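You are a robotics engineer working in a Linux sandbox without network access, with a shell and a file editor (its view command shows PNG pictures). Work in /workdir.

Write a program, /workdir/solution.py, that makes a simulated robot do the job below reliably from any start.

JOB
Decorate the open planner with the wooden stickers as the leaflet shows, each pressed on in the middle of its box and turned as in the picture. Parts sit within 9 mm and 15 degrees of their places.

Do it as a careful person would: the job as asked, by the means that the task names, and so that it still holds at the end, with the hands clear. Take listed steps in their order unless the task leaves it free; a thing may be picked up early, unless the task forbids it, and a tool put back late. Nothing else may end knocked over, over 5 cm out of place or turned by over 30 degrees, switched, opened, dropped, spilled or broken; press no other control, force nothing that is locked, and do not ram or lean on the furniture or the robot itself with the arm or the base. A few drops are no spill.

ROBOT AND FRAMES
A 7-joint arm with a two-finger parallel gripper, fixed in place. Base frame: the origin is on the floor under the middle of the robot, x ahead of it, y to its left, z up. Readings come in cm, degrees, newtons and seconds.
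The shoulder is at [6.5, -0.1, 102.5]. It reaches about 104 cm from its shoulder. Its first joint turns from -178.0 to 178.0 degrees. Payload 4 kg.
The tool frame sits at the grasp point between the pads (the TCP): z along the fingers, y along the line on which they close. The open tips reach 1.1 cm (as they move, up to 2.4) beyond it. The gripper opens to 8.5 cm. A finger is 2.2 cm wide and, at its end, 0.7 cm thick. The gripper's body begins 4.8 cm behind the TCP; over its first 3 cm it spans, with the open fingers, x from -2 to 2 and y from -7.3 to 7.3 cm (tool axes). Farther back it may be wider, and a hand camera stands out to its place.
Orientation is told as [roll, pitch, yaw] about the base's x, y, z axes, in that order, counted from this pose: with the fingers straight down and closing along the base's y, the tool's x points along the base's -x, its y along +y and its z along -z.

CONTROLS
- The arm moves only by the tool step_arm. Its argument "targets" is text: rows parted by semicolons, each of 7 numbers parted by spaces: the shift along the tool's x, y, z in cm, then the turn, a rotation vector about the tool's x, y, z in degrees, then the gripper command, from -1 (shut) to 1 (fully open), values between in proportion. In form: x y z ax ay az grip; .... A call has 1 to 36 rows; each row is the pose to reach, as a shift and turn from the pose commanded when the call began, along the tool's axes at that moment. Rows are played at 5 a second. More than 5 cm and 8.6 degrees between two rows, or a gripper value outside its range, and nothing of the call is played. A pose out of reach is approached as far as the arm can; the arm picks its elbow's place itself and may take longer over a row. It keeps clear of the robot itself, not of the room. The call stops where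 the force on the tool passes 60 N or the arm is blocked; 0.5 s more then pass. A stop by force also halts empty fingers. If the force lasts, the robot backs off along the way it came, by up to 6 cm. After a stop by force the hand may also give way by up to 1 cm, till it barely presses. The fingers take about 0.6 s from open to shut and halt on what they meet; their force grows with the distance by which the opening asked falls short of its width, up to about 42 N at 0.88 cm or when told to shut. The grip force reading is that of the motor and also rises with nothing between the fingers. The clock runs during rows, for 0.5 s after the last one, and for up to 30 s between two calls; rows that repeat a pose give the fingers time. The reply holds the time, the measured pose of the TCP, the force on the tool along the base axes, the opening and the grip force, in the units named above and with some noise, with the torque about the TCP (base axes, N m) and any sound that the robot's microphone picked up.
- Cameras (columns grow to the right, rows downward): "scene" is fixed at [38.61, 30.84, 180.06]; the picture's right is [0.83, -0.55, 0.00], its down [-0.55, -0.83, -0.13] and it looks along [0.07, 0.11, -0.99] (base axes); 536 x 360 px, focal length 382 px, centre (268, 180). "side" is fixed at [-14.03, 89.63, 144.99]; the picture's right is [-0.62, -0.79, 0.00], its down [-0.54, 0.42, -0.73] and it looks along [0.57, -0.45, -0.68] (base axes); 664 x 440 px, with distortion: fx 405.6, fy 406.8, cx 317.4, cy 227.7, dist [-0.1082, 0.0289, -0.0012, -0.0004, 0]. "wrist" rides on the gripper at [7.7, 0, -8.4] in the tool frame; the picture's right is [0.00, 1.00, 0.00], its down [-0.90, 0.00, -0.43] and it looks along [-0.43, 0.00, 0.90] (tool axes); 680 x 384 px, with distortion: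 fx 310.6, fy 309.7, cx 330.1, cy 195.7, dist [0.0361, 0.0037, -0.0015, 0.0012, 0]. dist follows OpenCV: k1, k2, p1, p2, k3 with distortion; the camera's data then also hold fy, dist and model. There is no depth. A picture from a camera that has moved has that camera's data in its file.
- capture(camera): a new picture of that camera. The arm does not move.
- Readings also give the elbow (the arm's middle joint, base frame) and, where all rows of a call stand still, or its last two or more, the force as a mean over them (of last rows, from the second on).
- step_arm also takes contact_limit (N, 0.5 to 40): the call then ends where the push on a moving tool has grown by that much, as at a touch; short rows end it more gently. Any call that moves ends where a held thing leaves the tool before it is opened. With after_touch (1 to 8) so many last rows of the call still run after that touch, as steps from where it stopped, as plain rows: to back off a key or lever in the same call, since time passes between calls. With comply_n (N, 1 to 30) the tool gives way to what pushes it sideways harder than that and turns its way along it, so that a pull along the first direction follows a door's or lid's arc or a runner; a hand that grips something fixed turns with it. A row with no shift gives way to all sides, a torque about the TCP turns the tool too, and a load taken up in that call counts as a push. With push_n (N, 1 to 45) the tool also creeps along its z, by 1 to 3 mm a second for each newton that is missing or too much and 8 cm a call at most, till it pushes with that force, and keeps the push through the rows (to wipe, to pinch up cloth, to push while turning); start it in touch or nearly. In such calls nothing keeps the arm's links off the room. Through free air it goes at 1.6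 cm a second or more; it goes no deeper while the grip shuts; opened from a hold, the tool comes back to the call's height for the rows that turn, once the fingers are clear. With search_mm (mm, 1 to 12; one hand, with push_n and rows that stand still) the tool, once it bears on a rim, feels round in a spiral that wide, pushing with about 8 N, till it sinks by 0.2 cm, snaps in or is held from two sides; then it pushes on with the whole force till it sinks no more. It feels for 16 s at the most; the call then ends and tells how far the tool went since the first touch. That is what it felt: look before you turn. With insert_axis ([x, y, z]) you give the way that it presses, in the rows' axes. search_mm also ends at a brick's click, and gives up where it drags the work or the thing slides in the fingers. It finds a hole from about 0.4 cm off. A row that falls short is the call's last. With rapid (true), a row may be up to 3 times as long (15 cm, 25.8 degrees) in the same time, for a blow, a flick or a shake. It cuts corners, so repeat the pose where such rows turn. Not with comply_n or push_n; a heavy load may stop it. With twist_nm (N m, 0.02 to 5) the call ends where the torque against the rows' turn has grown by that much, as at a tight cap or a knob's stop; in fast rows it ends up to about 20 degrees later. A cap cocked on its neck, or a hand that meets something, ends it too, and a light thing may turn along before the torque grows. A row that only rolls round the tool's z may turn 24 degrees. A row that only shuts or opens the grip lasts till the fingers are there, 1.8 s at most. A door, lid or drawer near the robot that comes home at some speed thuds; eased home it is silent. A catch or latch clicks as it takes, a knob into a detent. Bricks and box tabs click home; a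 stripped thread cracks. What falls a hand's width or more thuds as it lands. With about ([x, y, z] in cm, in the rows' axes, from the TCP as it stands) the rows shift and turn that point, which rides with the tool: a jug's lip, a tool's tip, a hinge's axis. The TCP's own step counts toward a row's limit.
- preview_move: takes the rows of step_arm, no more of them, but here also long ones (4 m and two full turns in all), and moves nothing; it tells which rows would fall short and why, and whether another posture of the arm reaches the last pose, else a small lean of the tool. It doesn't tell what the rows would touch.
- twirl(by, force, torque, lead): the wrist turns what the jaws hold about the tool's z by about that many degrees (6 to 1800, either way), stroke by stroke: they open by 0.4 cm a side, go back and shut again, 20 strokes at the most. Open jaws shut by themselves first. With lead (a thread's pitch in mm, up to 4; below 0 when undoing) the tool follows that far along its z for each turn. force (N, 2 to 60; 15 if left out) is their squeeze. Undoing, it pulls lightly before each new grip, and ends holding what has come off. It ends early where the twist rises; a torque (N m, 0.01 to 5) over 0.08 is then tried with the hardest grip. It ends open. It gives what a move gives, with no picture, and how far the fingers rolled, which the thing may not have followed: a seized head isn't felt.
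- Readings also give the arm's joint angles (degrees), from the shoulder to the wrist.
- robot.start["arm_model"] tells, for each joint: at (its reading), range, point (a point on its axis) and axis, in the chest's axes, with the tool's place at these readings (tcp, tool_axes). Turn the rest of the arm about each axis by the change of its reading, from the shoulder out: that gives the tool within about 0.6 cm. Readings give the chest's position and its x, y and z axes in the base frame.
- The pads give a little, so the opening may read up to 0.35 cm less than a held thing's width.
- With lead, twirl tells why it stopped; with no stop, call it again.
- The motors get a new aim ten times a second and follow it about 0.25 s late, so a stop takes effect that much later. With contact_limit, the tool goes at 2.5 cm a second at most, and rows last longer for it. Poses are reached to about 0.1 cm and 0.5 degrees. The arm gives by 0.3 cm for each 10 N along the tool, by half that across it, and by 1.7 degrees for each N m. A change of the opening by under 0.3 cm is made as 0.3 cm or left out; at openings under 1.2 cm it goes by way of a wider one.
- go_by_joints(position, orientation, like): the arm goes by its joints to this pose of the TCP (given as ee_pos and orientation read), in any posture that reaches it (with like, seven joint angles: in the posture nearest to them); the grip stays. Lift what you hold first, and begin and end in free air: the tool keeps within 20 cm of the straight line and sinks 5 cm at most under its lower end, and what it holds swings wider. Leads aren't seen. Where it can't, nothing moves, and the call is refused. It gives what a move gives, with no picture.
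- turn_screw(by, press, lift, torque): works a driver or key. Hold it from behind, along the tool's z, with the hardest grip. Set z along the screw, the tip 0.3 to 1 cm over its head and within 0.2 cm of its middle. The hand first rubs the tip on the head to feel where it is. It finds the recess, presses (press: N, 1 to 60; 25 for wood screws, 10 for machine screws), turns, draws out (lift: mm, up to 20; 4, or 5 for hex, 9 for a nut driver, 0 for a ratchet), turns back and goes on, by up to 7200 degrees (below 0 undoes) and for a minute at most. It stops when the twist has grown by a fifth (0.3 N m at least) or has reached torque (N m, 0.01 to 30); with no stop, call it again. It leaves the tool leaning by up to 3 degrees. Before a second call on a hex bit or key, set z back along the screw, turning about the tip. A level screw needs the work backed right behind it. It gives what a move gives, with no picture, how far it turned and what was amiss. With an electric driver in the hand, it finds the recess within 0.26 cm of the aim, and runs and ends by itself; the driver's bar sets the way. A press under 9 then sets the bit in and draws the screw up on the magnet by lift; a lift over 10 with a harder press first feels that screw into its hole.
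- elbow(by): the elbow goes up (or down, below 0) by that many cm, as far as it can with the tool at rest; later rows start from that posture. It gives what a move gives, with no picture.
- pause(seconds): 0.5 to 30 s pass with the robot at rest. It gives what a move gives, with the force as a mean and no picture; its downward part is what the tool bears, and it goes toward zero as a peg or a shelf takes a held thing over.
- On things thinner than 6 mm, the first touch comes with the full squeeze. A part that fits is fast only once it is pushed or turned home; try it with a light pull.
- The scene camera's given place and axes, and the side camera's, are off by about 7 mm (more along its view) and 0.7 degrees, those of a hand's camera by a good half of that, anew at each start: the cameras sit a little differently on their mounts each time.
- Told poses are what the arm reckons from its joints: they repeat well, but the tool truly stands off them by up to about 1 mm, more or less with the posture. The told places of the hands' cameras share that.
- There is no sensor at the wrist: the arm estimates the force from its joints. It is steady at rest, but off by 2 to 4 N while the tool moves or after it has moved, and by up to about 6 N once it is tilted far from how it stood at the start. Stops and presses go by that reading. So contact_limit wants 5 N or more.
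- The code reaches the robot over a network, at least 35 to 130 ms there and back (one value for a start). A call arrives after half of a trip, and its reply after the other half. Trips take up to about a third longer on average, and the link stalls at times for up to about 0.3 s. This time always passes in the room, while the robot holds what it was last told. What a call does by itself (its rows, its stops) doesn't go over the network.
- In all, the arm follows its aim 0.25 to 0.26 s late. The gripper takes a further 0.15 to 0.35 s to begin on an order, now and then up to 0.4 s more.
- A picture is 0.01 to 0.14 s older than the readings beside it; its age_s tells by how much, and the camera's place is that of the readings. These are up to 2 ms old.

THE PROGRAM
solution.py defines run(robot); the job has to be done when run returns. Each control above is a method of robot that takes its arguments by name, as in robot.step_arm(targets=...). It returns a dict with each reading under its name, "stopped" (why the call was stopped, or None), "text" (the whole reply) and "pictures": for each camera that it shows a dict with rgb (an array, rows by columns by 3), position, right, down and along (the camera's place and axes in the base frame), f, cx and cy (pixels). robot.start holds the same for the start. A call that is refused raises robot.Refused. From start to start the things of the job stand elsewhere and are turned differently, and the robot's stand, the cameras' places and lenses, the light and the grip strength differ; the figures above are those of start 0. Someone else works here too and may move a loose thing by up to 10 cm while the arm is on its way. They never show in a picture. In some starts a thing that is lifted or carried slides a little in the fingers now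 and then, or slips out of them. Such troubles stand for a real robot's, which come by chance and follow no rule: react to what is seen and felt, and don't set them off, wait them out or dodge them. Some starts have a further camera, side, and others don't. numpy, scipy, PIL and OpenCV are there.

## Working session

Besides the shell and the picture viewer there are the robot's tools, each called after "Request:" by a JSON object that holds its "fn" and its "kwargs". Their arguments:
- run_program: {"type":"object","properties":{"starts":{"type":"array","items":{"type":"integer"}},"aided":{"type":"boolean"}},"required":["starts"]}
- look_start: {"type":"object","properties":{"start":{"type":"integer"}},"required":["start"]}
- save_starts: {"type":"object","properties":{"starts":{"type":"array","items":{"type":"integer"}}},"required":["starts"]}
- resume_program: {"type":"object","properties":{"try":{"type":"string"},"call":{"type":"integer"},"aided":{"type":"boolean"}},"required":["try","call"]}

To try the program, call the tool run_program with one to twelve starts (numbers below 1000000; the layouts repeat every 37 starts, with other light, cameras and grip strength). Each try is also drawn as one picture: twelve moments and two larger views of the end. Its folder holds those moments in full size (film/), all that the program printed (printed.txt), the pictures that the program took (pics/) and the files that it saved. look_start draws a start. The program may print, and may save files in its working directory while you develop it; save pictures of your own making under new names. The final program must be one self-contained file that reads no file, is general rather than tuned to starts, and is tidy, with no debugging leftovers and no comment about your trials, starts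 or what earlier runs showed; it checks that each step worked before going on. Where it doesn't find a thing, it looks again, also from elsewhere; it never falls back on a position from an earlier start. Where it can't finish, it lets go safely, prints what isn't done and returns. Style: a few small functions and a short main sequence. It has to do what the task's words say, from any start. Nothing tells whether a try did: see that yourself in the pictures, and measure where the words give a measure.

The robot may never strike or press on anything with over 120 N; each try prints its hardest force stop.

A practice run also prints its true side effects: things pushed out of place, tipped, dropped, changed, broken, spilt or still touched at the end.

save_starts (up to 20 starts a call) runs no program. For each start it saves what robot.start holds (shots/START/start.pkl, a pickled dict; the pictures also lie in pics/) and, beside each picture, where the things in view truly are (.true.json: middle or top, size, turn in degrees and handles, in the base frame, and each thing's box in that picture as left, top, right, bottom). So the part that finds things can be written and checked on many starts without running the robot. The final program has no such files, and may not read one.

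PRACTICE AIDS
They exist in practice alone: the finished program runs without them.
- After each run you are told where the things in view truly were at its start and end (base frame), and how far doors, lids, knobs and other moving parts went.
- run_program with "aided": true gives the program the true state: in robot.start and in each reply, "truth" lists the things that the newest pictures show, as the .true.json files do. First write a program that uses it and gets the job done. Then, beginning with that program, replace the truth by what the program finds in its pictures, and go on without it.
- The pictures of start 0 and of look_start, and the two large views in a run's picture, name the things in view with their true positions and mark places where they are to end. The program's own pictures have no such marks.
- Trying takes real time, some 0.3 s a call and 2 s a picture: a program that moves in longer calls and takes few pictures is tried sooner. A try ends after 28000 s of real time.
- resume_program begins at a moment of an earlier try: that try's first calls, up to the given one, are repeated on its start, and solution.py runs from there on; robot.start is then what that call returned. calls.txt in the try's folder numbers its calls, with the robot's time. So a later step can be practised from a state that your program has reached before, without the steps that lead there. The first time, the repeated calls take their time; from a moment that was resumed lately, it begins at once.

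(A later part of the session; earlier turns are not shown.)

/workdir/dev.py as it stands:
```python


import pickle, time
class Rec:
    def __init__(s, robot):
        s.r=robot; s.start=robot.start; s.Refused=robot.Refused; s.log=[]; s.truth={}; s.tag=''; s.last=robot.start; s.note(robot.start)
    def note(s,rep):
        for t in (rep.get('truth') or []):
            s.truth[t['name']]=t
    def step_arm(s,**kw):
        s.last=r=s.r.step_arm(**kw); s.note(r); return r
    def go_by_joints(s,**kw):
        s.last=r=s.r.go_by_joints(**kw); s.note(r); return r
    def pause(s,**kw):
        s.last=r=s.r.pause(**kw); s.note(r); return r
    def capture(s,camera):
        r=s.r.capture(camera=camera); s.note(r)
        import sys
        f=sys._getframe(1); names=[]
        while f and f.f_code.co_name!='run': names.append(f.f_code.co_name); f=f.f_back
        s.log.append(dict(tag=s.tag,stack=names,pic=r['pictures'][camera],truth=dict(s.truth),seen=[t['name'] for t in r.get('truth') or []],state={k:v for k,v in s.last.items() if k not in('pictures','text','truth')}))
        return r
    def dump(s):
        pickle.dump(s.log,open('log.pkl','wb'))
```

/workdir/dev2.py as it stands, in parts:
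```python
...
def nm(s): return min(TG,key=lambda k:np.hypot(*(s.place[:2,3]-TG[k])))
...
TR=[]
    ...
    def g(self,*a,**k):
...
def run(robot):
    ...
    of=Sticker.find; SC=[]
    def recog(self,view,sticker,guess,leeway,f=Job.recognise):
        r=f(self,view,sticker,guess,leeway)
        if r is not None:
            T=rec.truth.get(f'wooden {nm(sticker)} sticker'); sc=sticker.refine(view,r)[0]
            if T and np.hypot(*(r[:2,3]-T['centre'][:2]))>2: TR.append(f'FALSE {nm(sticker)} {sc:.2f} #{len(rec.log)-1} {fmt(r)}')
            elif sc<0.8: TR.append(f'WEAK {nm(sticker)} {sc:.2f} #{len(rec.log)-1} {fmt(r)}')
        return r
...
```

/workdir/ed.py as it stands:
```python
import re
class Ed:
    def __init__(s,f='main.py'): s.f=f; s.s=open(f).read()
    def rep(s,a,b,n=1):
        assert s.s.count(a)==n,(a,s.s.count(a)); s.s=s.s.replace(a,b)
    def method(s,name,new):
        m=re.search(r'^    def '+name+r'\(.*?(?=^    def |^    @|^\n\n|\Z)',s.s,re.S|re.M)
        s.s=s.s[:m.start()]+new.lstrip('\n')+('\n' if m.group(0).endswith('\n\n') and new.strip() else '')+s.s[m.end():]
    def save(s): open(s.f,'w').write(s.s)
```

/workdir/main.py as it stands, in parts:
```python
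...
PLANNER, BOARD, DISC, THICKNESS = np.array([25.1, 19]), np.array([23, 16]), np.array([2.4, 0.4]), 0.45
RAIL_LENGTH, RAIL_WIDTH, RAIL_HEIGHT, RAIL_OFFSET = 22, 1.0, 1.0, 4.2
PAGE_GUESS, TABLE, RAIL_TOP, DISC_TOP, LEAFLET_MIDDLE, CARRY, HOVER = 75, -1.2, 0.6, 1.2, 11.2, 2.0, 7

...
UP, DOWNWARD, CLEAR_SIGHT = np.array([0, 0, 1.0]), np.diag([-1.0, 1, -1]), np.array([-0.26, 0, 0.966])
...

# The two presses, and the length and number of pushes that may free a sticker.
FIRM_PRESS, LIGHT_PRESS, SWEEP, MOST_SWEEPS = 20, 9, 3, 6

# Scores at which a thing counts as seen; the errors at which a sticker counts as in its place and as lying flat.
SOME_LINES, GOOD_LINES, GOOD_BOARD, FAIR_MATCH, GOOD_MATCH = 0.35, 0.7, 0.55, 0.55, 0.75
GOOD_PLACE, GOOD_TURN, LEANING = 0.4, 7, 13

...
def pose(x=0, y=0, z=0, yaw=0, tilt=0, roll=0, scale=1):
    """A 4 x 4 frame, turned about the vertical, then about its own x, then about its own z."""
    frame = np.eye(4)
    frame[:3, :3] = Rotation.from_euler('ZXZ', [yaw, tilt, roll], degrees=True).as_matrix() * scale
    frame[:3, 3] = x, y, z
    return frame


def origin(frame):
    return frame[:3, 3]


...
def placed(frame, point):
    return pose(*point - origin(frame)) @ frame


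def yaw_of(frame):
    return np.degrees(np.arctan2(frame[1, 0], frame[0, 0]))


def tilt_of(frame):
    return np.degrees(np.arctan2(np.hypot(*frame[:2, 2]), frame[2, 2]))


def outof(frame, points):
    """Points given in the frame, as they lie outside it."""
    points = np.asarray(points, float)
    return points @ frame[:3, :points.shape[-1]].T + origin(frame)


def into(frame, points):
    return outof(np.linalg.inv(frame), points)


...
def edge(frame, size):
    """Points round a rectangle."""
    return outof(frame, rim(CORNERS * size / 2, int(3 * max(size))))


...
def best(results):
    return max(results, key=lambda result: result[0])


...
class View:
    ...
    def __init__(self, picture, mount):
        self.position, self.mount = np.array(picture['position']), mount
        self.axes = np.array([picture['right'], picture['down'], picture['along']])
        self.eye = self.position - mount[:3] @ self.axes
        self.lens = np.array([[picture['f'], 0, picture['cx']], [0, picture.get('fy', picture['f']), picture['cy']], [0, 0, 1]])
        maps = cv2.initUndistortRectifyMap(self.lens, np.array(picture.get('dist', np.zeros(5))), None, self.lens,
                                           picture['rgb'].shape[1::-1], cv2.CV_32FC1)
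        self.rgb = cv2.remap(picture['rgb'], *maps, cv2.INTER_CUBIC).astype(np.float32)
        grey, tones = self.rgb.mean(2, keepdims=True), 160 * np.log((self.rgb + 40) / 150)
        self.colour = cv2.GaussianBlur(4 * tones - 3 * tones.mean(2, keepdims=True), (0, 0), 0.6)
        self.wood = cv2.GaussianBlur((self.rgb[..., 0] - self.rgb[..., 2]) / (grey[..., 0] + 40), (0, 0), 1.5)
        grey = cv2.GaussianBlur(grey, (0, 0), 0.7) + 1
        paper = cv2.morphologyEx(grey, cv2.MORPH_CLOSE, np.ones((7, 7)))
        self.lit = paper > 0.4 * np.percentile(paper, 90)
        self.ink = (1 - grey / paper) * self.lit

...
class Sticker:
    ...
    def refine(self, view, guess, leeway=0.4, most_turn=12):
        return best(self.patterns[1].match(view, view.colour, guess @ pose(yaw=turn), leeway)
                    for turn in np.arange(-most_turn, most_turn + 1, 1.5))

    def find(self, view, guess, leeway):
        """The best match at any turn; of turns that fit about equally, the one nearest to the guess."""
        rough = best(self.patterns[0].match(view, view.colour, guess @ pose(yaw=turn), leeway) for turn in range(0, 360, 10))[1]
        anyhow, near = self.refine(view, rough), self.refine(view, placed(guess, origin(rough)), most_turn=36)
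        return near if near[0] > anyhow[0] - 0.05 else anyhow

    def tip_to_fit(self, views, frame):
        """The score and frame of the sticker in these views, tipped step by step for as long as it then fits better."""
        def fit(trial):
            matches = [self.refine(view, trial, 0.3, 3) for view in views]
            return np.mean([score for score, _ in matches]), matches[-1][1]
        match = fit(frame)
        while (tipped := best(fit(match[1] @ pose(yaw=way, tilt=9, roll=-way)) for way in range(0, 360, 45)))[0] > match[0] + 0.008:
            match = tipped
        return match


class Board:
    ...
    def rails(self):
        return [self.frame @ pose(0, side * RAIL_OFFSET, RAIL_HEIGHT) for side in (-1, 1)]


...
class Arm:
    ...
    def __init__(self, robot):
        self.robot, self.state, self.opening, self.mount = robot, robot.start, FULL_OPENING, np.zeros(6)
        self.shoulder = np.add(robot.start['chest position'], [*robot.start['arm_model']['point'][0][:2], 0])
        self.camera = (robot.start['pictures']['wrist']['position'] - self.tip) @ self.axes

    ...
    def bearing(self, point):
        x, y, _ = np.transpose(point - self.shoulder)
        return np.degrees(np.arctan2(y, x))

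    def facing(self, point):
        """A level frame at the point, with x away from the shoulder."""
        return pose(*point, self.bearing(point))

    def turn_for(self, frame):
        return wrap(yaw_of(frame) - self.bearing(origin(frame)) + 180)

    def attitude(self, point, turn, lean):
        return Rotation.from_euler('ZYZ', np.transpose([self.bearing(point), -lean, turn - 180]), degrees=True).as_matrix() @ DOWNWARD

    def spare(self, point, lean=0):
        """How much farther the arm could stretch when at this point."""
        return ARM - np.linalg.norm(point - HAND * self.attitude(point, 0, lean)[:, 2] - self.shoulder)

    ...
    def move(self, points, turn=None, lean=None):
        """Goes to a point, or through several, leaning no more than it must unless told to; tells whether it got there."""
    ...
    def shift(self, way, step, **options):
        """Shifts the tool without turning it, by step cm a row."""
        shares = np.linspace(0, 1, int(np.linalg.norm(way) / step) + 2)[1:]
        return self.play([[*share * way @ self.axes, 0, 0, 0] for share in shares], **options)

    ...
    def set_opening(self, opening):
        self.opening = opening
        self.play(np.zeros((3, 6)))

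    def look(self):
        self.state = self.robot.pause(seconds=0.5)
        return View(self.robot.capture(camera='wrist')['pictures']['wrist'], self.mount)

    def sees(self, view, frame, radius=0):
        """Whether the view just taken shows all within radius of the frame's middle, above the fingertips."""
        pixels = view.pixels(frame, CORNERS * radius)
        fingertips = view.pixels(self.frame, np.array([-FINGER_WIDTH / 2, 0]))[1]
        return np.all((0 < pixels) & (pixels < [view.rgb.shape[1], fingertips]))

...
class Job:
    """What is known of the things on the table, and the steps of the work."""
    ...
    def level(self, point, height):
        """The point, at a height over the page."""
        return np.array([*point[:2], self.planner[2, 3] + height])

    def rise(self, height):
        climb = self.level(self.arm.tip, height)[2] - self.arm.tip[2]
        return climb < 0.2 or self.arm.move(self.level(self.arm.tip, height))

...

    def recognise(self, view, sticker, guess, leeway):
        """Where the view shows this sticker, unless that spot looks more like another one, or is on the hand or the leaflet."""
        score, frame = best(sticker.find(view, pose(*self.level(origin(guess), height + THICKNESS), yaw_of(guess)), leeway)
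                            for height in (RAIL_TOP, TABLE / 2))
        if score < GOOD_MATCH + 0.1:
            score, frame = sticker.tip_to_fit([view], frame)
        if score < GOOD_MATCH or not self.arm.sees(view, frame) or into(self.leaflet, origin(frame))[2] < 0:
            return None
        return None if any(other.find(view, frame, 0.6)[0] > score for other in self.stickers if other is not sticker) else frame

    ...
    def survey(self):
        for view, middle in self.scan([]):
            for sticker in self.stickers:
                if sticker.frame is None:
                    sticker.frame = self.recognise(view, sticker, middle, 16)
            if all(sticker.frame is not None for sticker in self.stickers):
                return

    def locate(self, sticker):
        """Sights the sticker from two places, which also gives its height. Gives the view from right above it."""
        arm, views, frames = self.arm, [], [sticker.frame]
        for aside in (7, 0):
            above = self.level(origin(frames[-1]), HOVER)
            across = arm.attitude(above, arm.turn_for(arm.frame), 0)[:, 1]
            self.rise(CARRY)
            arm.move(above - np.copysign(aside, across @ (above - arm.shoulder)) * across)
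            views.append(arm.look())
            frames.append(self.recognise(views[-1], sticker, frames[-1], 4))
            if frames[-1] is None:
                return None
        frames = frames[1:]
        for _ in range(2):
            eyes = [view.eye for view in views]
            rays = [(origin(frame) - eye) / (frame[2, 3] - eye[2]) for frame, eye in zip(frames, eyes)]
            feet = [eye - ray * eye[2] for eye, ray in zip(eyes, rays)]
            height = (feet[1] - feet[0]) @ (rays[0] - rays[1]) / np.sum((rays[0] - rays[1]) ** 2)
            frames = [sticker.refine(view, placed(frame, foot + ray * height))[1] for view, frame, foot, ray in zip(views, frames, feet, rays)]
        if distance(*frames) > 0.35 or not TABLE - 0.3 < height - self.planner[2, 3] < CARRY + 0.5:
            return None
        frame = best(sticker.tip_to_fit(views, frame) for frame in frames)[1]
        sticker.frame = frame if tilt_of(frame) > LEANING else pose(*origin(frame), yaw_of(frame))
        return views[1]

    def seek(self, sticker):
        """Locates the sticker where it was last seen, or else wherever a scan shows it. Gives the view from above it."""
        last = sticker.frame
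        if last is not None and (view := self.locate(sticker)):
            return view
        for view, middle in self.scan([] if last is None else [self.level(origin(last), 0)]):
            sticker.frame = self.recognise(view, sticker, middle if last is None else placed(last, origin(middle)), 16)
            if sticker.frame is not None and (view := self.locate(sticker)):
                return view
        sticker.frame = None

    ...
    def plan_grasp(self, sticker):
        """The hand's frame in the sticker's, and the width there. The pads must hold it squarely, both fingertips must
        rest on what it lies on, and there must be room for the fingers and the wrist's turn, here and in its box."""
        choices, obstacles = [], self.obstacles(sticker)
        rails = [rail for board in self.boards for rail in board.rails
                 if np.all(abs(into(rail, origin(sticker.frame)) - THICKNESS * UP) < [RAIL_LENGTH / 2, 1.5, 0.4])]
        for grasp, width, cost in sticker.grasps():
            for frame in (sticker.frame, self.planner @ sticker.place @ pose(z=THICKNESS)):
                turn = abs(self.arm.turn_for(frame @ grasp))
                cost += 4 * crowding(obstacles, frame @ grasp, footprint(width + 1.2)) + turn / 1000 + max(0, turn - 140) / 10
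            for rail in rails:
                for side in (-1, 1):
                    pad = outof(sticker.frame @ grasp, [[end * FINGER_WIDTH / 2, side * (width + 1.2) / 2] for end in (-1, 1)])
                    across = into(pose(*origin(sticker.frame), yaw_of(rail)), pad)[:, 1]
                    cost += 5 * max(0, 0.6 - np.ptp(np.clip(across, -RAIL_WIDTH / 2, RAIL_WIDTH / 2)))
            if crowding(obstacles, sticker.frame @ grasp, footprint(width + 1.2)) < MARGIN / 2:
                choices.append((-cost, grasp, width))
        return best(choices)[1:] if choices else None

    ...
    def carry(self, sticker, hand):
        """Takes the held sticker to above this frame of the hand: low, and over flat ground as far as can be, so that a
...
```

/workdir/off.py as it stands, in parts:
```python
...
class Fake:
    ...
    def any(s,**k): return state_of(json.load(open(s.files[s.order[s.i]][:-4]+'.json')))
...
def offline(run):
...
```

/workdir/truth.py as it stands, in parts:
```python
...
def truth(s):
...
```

```bash
cd /workdir && python - <<'EOF'
from ed import Ed
e=Ed()
e.rep('''# Scores at which a thing counts as seen; the errors at which a sticker counts as in its place and as lying flat.''',
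'''# Scores at which a thing counts as seen; the errors at which a sticker counts as in its place and as lying flat.''')
e.rep('''def outof(frame, points):''','''def tipped(frame, tilt):
    """The frame, tipped by so much in each of eight ways."""
    return [frame @ pose(yaw=way, tilt=tilt, roll=-way) for way in range(0, 360, 45)]


def outof(frame, points):''')
e.rep('''        while (tipped := best(fit(match[1] @ pose(yaw=way, tilt=9, roll=-way)) for way in range(0, 360, 45)))[0] > match[0] + 0.008:
            match = tipped
''','''        while (better := best(map(fit, tipped(match[1], 9))))[0] > match[0] + 0.008:
            match = better
''')
e.rep("GOOD_PLACE, GOOD_TURN, LEANING = 0.4, 7, 13","GOOD_PLACE, GOOD_TURN, LEANING = 0.4, 7, 13")
e.rep('''PAGE_GUESS, TABLE,''','''PAGE_GUESS, TABLE,''')
e.method('recognise','''
    def lying(self, frame):
        """Guesses for a sticker that lies flat about there, high or low."""
        return [pose(*self.level(origin(frame), height + THICKNESS), yaw_of(frame)) for height in (RAIL_TOP, TABLE / 2)]

    def recognise(self, view, sticker, guesses, leeway):
        """Where the view shows this sticker, unless that spot looks more like another one, or is on the hand or the leaflet."""
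        score, frame = best(sticker.find(view, guess, leeway) for guess in guesses)
        if score < GOOD_MATCH + 0.1:
            score, frame = sticker.tip_to_fit([view], frame)
        if score < GOOD_MATCH or not self.arm.sees(view, frame) or into(self.leaflet, origin(frame))[2] < 0:
            return None
        return None if any(other.find(view, frame, 0.6)[0] > score for other in self.stickers if other is not sticker) else frame
''')
e.rep("self.recognise(view, sticker, middle, 16)","self.recognise(view, sticker, self.lying(middle), 16)")
e.rep('''        """Sights the sticker from two places, which also gives its height. Gives the view from right above it."""
        arm, views, frames = self.arm, [], [sticker.frame]
        for aside in (7, 0):
            above = self.level(origin(frames[-1]), HOVER)
            across = arm.attitude(above, arm.turn_for(arm.frame), 0)[:, 1]
            self.rise(CARRY)
            arm.move(above - np.copysign(aside, across @ (above - arm.shoulder)) * across)
            views.append(arm.look())
            frames.append(self.recognise(views[-1], sticker, frames[-1], 4))
''','''        """Sights the sticker from two places, which also gives its height; one that leans, from the side that it faces.
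        Gives the view from right above it."""
        arm, views, frames = self.arm, [], [sticker.frame]
        leans, (x, y, _) = tilt_of(sticker.frame) > LEANING, sticker.frame[:3, 2] @ arm.facing(origin(sticker.frame))[:3, :3]
        turn = np.clip(np.degrees(np.arctan2(y, x)), -MOST_TURN, MOST_TURN) if leans else arm.turn_for(arm.frame)
        for aside in (7, 0):
            above = self.level(origin(frames[-1]), HOVER)
            across = arm.attitude(above, turn, 0)[:, 1]
            self.rise(CARRY)
            arm.move(above - np.copysign(aside, across @ (above - arm.shoulder)) * across, turn if leans else None)
            views.append(arm.look())
            frames.append(self.recognise(views[-1], sticker, self.lying(frames[-1]) + frames[-1:] * int(leans), 4))
''')
e.rep('''            sticker.frame = self.recognise(view, sticker, middle if last is None else placed(last, origin(middle)), 16)
''','''            guesses = self.lying(middle if last is None else placed(last, origin(middle)))
            sticker.frame = self.recognise(view, sticker, guesses, 16)
            if sticker.frame is None:
                sticker.frame = self.recognise(view, sticker, tipped(guesses[1], STEEP), 5)
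''')
e.rep("max(0, turn - 140) / 10","max(0, turn - MOST_TURN) / 10")
e.rep('''# The two presses,''','''# How far the wrist may well turn either way, and about how steeply a sticker leans that has fallen across an edge.
MOST_TURN, STEEP = 140, 40

# The two presses,''')
e.save()
EOF
cat > t_lean2.py <<'EOF'
from off import *
job,r,V,S=offline('043_start2022'); s=S['orange flower']; T=np.array([31.5,66.2,75.15]); rng=np.random.default_rng(0)
for n in (304,332,725,808):
    v=V(n); o=[]
    for k in range(8):
        a=rng.uniform(0,6.3); d=1+k*0.7; g=job.lying(pose(*T+[d*np.cos(a),d*np.sin(a),0],rng.uniform(0,360)))
        t=time.time(); f=job.recognise(v,s,tipped(g[1],STEEP),5)
        o.append('%.1f:'%d+('none' if f is None else '%.1f/%.1f t%.0f@%.0f s%.2f'%(np.hypot(*(f[:2,3]-T[:2])),f[2,3]-T[2],tilt_of(f),np.degrees(np.arctan2(f[1,2],f[0,2])),s.refine(v,f)[0])))
    print(n,' | '.join(o),'%.1fs'%(time.time()-t),flush=True)
EOF
timeout 560 python t_lean2.py
```

```text
304 1.0:0.0/-0.1 t40@142 s0.89 | 1.7:0.2/-0.9 t40@141 s0.90 | 2.4:0.4/1.6 t40@-31 s0.88 | 3.1:0.0/-0.1 t40@128 s0.94 | 3.8:0.0/0.2 t40@112 s0.88 | 4.5:0.3/1.3 t44@-23 s0.91 | 5.2:0.3/-1.2 t42@124 s0.95 | 5.9:1.0/-3.9 t33@117 s0.85 6.4s
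332 1.0:0.3/-1.0 t43@130 s0.93 | 1.7:0.4/1.5 t50@129 s0.85 | 2.4:0.5/-1.6 t40@135 s0.86 | 3.1:0.2/-0.7 t45@132 s0.92 | 3.8:0.1/0.3 t45@127 s0.93 | 4.5:0.9/-3.0 t40@128 s0.87 | 5.2:0.4/-1.4 t44@133 s0.89 | 5.9:0.6/-2.1 t38@126 s0.88 6.1s
725 1.0:0.1/0.0 t40@125 s0.93 | 1.7:0.1/0.2 t38@126 s0.91 | 2.4:0.4/1.9 t45@129 s0.88 | 3.1:1.0/-3.1 t40@129 s0.83 | 3.8:0.2/-0.2 t40@116 s0.88 | 4.5:0.2/-0.4 t40@122 s0.93 | 5.2:none | 5.9:none 2.7s
808 1.0:0.2/-0.2 t40@120 s0.91 | 1.7:0.6/-1.8 t40@131 s0.90 | 2.4:0.8/-2.4 t38@125 s0.91 | 3.1:0.7/2.9 t45@133 s0.80 | 3.8:0.4/1.9 t43@132 s0.87 | 4.5:0.3/1.5 t42@129 s0.90 | 5.2:none | 5.9:0.1/0.2 t40@119 s0.90 5.4s
```

```bash
cd /workdir && cp main_v6.py main.py && python - <<'EOF'
from ed import Ed
e=Ed()
e.rep('''def outof(frame, points):''','''def tipped(frame, tilt):
    """The frame, tipped by so much in each of eight ways."""
    return [frame @ pose(yaw=way, tilt=tilt, roll=-way) for way in range(0, 360, 45)]


def outof(frame, points):''')
e.method('tip_to_fit','''
    def tip_to_fit(self, views, frames):
        """The score and frame of the sticker in these views: the best of the frames, tipped for as long as it then fits better."""
        def fit(trial):
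            matches = [self.refine(view, trial, 0.3, 3) for view in views]
            return np.mean([score for score, _ in matches]), matches[-1][1]
        match = best(map(fit, frames))
        while (better := best(map(fit, tipped(match[1], 9))))[0] > match[0] + 0.008:
            match = better
        return match
''')
e.method('recognise','''
    def recognise(self, view, sticker, guess, leeway, steep=False):
        """Where the view shows this sticker, unless that spot looks more like another one, or is on the hand or the leaflet.
        If steep, it may lean against something."""
        guesses = [pose(*self.level(origin(guess), height + THICKNESS), yaw_of(guess)) for height in (RAIL_TOP, TABLE / 2)]
        score, frame = best(sticker.find(view, guess, leeway) for guess in guesses + tipped(guesses[1], STEEP) * steep)
        if steep:
            spot = view.eye + (origin(frame) - view.eye) * (guesses[1][2, 3] - view.eye[2]) / (frame[2, 3] - view.eye[2])
            score, frame = sticker.refine(view, placed(frame, spot))
        if score < GOOD_MATCH + 0.1:
            score, frame = sticker.tip_to_fit([view], [frame])
        if score < GOOD_MATCH or not self.arm.sees(view, frame) or into(self.leaflet, origin(frame))[2] < 0:
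            return None
        return None if any(other.find(view, frame, 0.6)[0] > score for other in self.stickers if other is not sticker) else frame
''')
e.rep('''    def locate(self, sticker):
        """Sights the sticker from two places, which also gives its height. Gives the view from right above it."""
        arm, views, frames = self.arm, [], [sticker.frame]
        for aside in (7, 0):
            above = self.level(origin(frames[-1]), HOVER)
            across = arm.attitude(above, arm.turn_for(arm.frame), 0)[:, 1]
            self.rise(CARRY)
            arm.move(above - np.copysign(aside, across @ (above - arm.shoulder)) * across)
            views.append(arm.look())
            frames.append(self.recognise(views[-1], sticker, frames[-1], 4))
''','''    def locate(self, sticker, turn=None):
        """Sights the sticker from two places, which also gives its height and tilt. Gives the view from right above it.
        With a turn of the hand, it looks from that side, for a sticker that may lean steeply."""
        arm, views, frames = self.arm, [], [sticker.frame]
        for aside in (7, 0):
            above = self.level(origin(frames[-1]), HOVER)
            across = arm.attitude(above, arm.turn_for(arm.frame) if turn is None else turn, 0)[:, 1]
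            self.rise(CARRY)
            arm.move(above - np.copysign(aside, across @ (above - arm.shoulder)) * across, turn)
            views.append(arm.look())
            frames.append(self.recognise(views[-1], sticker, frames[-1], 4, steep=turn is not None))
''')
e.rep('''        frame = best(sticker.tip_to_fit(views, frame) for frame in frames)[1]
''','''        trials = frames[:1], frames[1:], tipped(pose(*origin(frames[1]), yaw_of(frames[1])), STEEP)
        frame = best(sticker.tip_to_fit(views, trial) for trial in trials)[1]
''')
e.rep('''        if last is not None and (view := self.locate(sticker)):
            return view
''','''        for turn in (None, 45, 135, -45, -135):
            if last is not None and (view := self.locate(sticker, turn)):
                return view
''')
e.rep('''GOOD_PLACE, GOOD_TURN, LEANING = 0.4, 7, 13
''','''GOOD_PLACE, GOOD_TURN, LEANING = 0.4, 7, 13

# About how steeply a sticker leans that has fallen across an edge.
STEEP = 40
''')
e.save()
EOF
cat > x_edge.py <<'EOF'

def before(rec):
    rng=np.random.default_rng(int(abs(rec.start['pictures']['scene']['position'][0])*1000)+SEED); done={}; ol=Job.lay
    def lay(self,sticker,grasp):
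        if done.get(sticker,0)>=TIMES: return ol(self,sticker,grasp)
        done[sticker]=done.get(sticker,0)+1; arm=self.arm; R=np.ptp(sticker.outline,axis=0).mean()/2
        others=np.array([origin(o.frame) for o in self.stickers if o is not sticker and o.frame is not None])
        while True:
            u=rng.random()
            if u<0.75: F,size=self.planner,np.array([24.3,18.1])
            elif u<0.85: F,size=self.boards[rng.integers(2)].frame,BOARD
            else: F,size=self.boards[rng.integers(2)].rails[rng.integers(2)],np.array([RAIL_LENGTH,RAIL_WIDTH])
            p=rng.choice(edge(F,size+2*rng.uniform(0.2,0.75)*R))
            if arm.spare(p)>-1.5 and np.linalg.norm(others[:,:2]-p[:2],axis=1).min()>3.8 and np.linalg.norm(p-arm.tip)<28 and np.hypot(*(p-arm.shoulder)[:2])>44: break
        target=pose(*self.level(p,0),arm.bearing(p)+180+rng.uniform(-120,120))
        if self.carry(sticker,target@pose(*origin(grasp))):
            arm.set_opening(arm.state['opening']+0.8)
        sticker.frame=pose(*arm.tip+[*rng.normal(0,0.8,2),0],yaw_of(arm.frame))@np.linalg.inv(grasp)
        arm.shift(CARRY*UP,0.8); arm.set_opening(0); self.arm.robot.capture(camera='wrist')
        T=rec.truth[f'wooden {nm(sticker)} sticker']; TR.append(f"DROP {nm(sticker)} {T['centre']} tilt {T['tilt']} on {size}"); DR.append(f"{nm(sticker)[:4]}:{T['tilt']}")
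    Job.lay=lay
DR=[]; SEED=0; TIMES=2
def after(job,rec): print(*DR)
EOF
cat main.py dev.py dev2.py x_edge.py > solution.py; python -c "import solution"; rm -f runs/0[01]*/log.pkl runs/02*/log.pkl
```

```text
(no output)
```

Request:
{"fn": "run_program", "kwargs": {"starts": [5], "aided": true}}

```text
start 5: the program crashed; ended at 159 s after 63 calls; force stops 0; side effects: none; picture: runs/044_start5/film.png
truly, at the start (base frame, cm): open planner middle [39.4, 40.7, 75.2], turned 40.0 degrees; wooden robin sticker middle [9.9, 59.4, 76.0], turned -42.0 degrees; wooden mint flower sticker middle [14.8, 53.7, 76.0], turned -58.0 degrees; wooden fir tree sticker middle [20.0, 48.2, 76.0], turned -45.0 degrees; wooden orange flower sticker middle [16.3, 64.9, 76.0], turned -54.0 degrees; wooden holly sticker middle [21.0, 59.0, 76.0], turned -39.0 degrees; wooden llama sticker middle [26.3, 53.6, 76.0], turned -52.0 degrees; wooden leaf sticker middle [53.8, 15.5, 76.0], turned -38.0 degrees; wooden wrap presents sticker middle [59.1, 10.2, 76.0], turned -54.0 degrees; wooden lilac flower sticker middle [64.5, 4.9, 76.0], turned -41.0 degrees; wooden star sticker middle [59.8, 21.6, 76.0], turned -50.0 degrees; wooden amber flower sticker middle [65.0, 16.2, 76.0], turned -35.0 degrees; long sticker board middle [18.0, 56.4, 74.9], turned -49.0 degrees
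truly, at the end (base frame, cm): open planner middle [39.4, 40.7, 75.2], turned 40.0 degrees; wooden robin sticker middle [9.9, 59.4, 76.0], turned -42.0 degrees; wooden mint flower sticker middle [14.8, 53.7, 76.0], turned -58.0 degrees; wooden fir tree sticker middle [20.0, 48.2, 76.0], turned -45.0 degrees; wooden orange flower sticker middle [16.3, 64.9, 76.0], turned -54.0 degrees; wooden holly sticker middle [21.0, 59.0, 76.0], turned -39.0 degrees; wooden llama sticker middle [26.3, 53.6, 76.0], turned -52.0 degrees; wooden leaf sticker middle [53.8, 15.5, 76.0], turned -38.0 degrees; wooden wrap presents sticker middle [59.1, 10.2, 76.0], turned -54.0 degrees; wooden lilac flower sticker middle [64.5, 4.9, 76.0], turned -41.0 degrees; wooden star sticker middle [59.8, 21.6, 76.0], turned -50.0 degrees; wooden amber flower sticker middle [65.0, 16.2, 76.0], turned -35.0 degrees; long sticker board middle [18.0, 56.4, 74.9], turned -49.0 degrees; sticker leaflet middle [58.5, 60.5, 87.3], turned -43.0 degrees
ambe 40.3/-75 lila 43.4/-81 mint 27.1/-98 llam 25.0/-92 oran 39.0/-94 holl 21.6/-79 star 33.8/-90 robi 34.9/-82 wrap 36.1/-94 fir  28.2/-85 leaf 26.2/-78  {'pick': [], 'lay': [], 'stays': [], 'inspect': []}
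159.4 0 slips {'pick': 0, 'press': 0, 'sweep': 0, 'see_b': 2, 'seek_': 1, 'slide': 0, 'play': 0, 'move': 0} 0 0
Traceback (most recent call last):
  File "solution.py", line 1070, in run
    real_run(rec); after(JOB[0],rec)
    ~~~~~~~~^^^^^
  File "solution.py", line 963, in run
    job.apply(sticker)
    ~~~~~~~~~^^^^^^^^^
  File "solution.py", line 908, in apply
    view = self.seek(sticker)
  File "solution.py", line 711, in seek
    if last is not None and (view := self.locate(sticker, turn)):
                                     ~~~~~~~~~~~^^^^^^^^^^^^^^^
  File "solution.py", line 1014, in g
    r=f(self,*a,**k); st=rec.last
  File "solution.py", line 690, in locate
    frames.append(self.recognise(views[-1], sticker, frames[-1], 4, steep=turn is not None))
                  ~~~~~~~~~~~~~~^^^^^^^^^^^^^^^^^^^^^^^^^^^^^^^^^^^^^^^^^^^^^^^^^^^^^^^^^^^
TypeError: run.<locals>.recog() got an unexpected keyword argument 'steep'
```

```bash
cd /workdir && sed -i 's/def recog(self,view,sticker,guess,leeway,f=Job.recognise):/def recog(self,view,sticker,*a,f=Job.recognise,**k):/; s/r=f(self,view,sticker,guess,leeway)/r=f(self,view,sticker,*a,**k)/' dev2.py && cat main.py dev.py dev2.py x_edge.py > solution.py; python -c "import solution"
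```

```text
(no output)
```

Request:
{"fn": "run_program", "kwargs": {"starts": [5], "aided": true}}

```text
start 5: the program ran to its end; ended at 3381 s after 1933 calls; force stops 0; side effects: none; picture: runs/045_start5/film.png
truly, at the start (base frame, cm): open planner middle [39.4, 40.7, 75.2], turned 40.0 degrees; wooden robin sticker middle [9.9, 59.4, 76.0], turned -42.0 degrees; wooden mint flower sticker middle [14.8, 53.7, 76.0], turned -58.0 degrees; wooden fir tree sticker middle [20.0, 48.2, 76.0], turned -45.0 degrees; wooden orange flower sticker middle [16.3, 64.9, 76.0], turned -54.0 degrees; wooden holly sticker middle [21.0, 59.0, 76.0], turned -39.0 degrees; wooden llama sticker middle [26.3, 53.6, 76.0], turned -52.0 degrees; wooden leaf sticker middle [53.8, 15.5, 76.0], turned -38.0 degrees; wooden wrap presents sticker middle [59.1, 10.2, 76.0], turned -54.0 degrees; wooden lilac flower sticker middle [64.5, 4.9, 76.0], turned -41.0 degrees; wooden star sticker middle [59.8, 21.6, 76.0], turned -50.0 degrees; wooden amber flower sticker middle [65.0, 16.2, 76.0], turned -35.0 degrees; long sticker board middle [18.0, 56.4, 74.9], turned -49.0 degrees
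truly, at the end (base frame, cm): open planner middle [39.4, 40.6, 75.2], turned 40.0 degrees; wooden robin sticker middle [41.3, 44.3, 75.4], turned 39.0 degrees; wooden mint flower sticker middle [36.7, 37.6, 75.4], turned 40.0 degrees; wooden fir tree sticker middle [34.7, 50.5, 74.3], turned 20.0 degrees; wooden orange flower sticker middle [39.9, 33.7, 75.4], turned 41.0 degrees; wooden holly sticker middle [24.9, 41.6, 74.3], turned 50.0 degrees; wooden llama sticker middle [36.2, 30.5, 75.4], turned 42.0 degrees; wooden leaf sticker middle [64.7, 20.9, 75.0], turned -111.0 degrees; wooden wrap presents sticker middle [47.8, 44.5, 75.4], turned 44.0 degrees; wooden lilac flower sticker middle [33.1, 34.5, 75.4], turned 41.0 degrees; wooden star sticker middle [42.6, 50.7, 75.4], turned 40.0 degrees; wooden amber flower sticker middle [24.5, 70.0, 74.2], turned 67.0 degrees; sticker leaflet middle [58.5, 60.5, 87.3], turned -43.0 degrees; long sticker board middle [17.7, 56.5, 74.9], turned -49.0 degrees; short sticker board middle [62.1, 13.5, 74.9], turned -45.0 degrees
Not done: the sticker for the box at (-4, 4) cm on the planner is not pressed on in its place.
Not done: the sticker for the box at (4, 5) cm on the planner is not pressed on in its place.
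Not done: the sticker for the box at (4, -6) cm on the planner is not pressed on in its place.
Not done: the sticker for the box at (9, -7) cm on the planner is not pressed on in its place.
robi:23 robi:28 ambe:29 holl:180 fir :29 oran:0 oran:30 mint:0 mint:35 lila:32 llam:24 llam:0 star:33 star:0 leaf:38 leaf:180 wrap:0 wrap:16 holl:43 lila:0
ambe 30.0/27 lila 0.2/1 mint 0.0/0 llam 0.1/2 oran 0.1/1 holl 15.2/10 star 0.1/0 robi 0.1/-1 wrap 0.1/4 fir  16.9/-20 leaf 24.9/-151  {'pick': [0.83, 0.88, 0.88], 'lay': [0.72, 0.78, 0.79], 'stays': [0.94, 0.96, 0.96], 'inspect': [0.92, 0.93, 0.93]}
3380.6 0 slips {'pick': 28, 'press': 7, 'sweep': 27, 'see_b': 74, 'seek_': 4, 'slide': 0, 'play': 0, 'move': 0} 0 0
```

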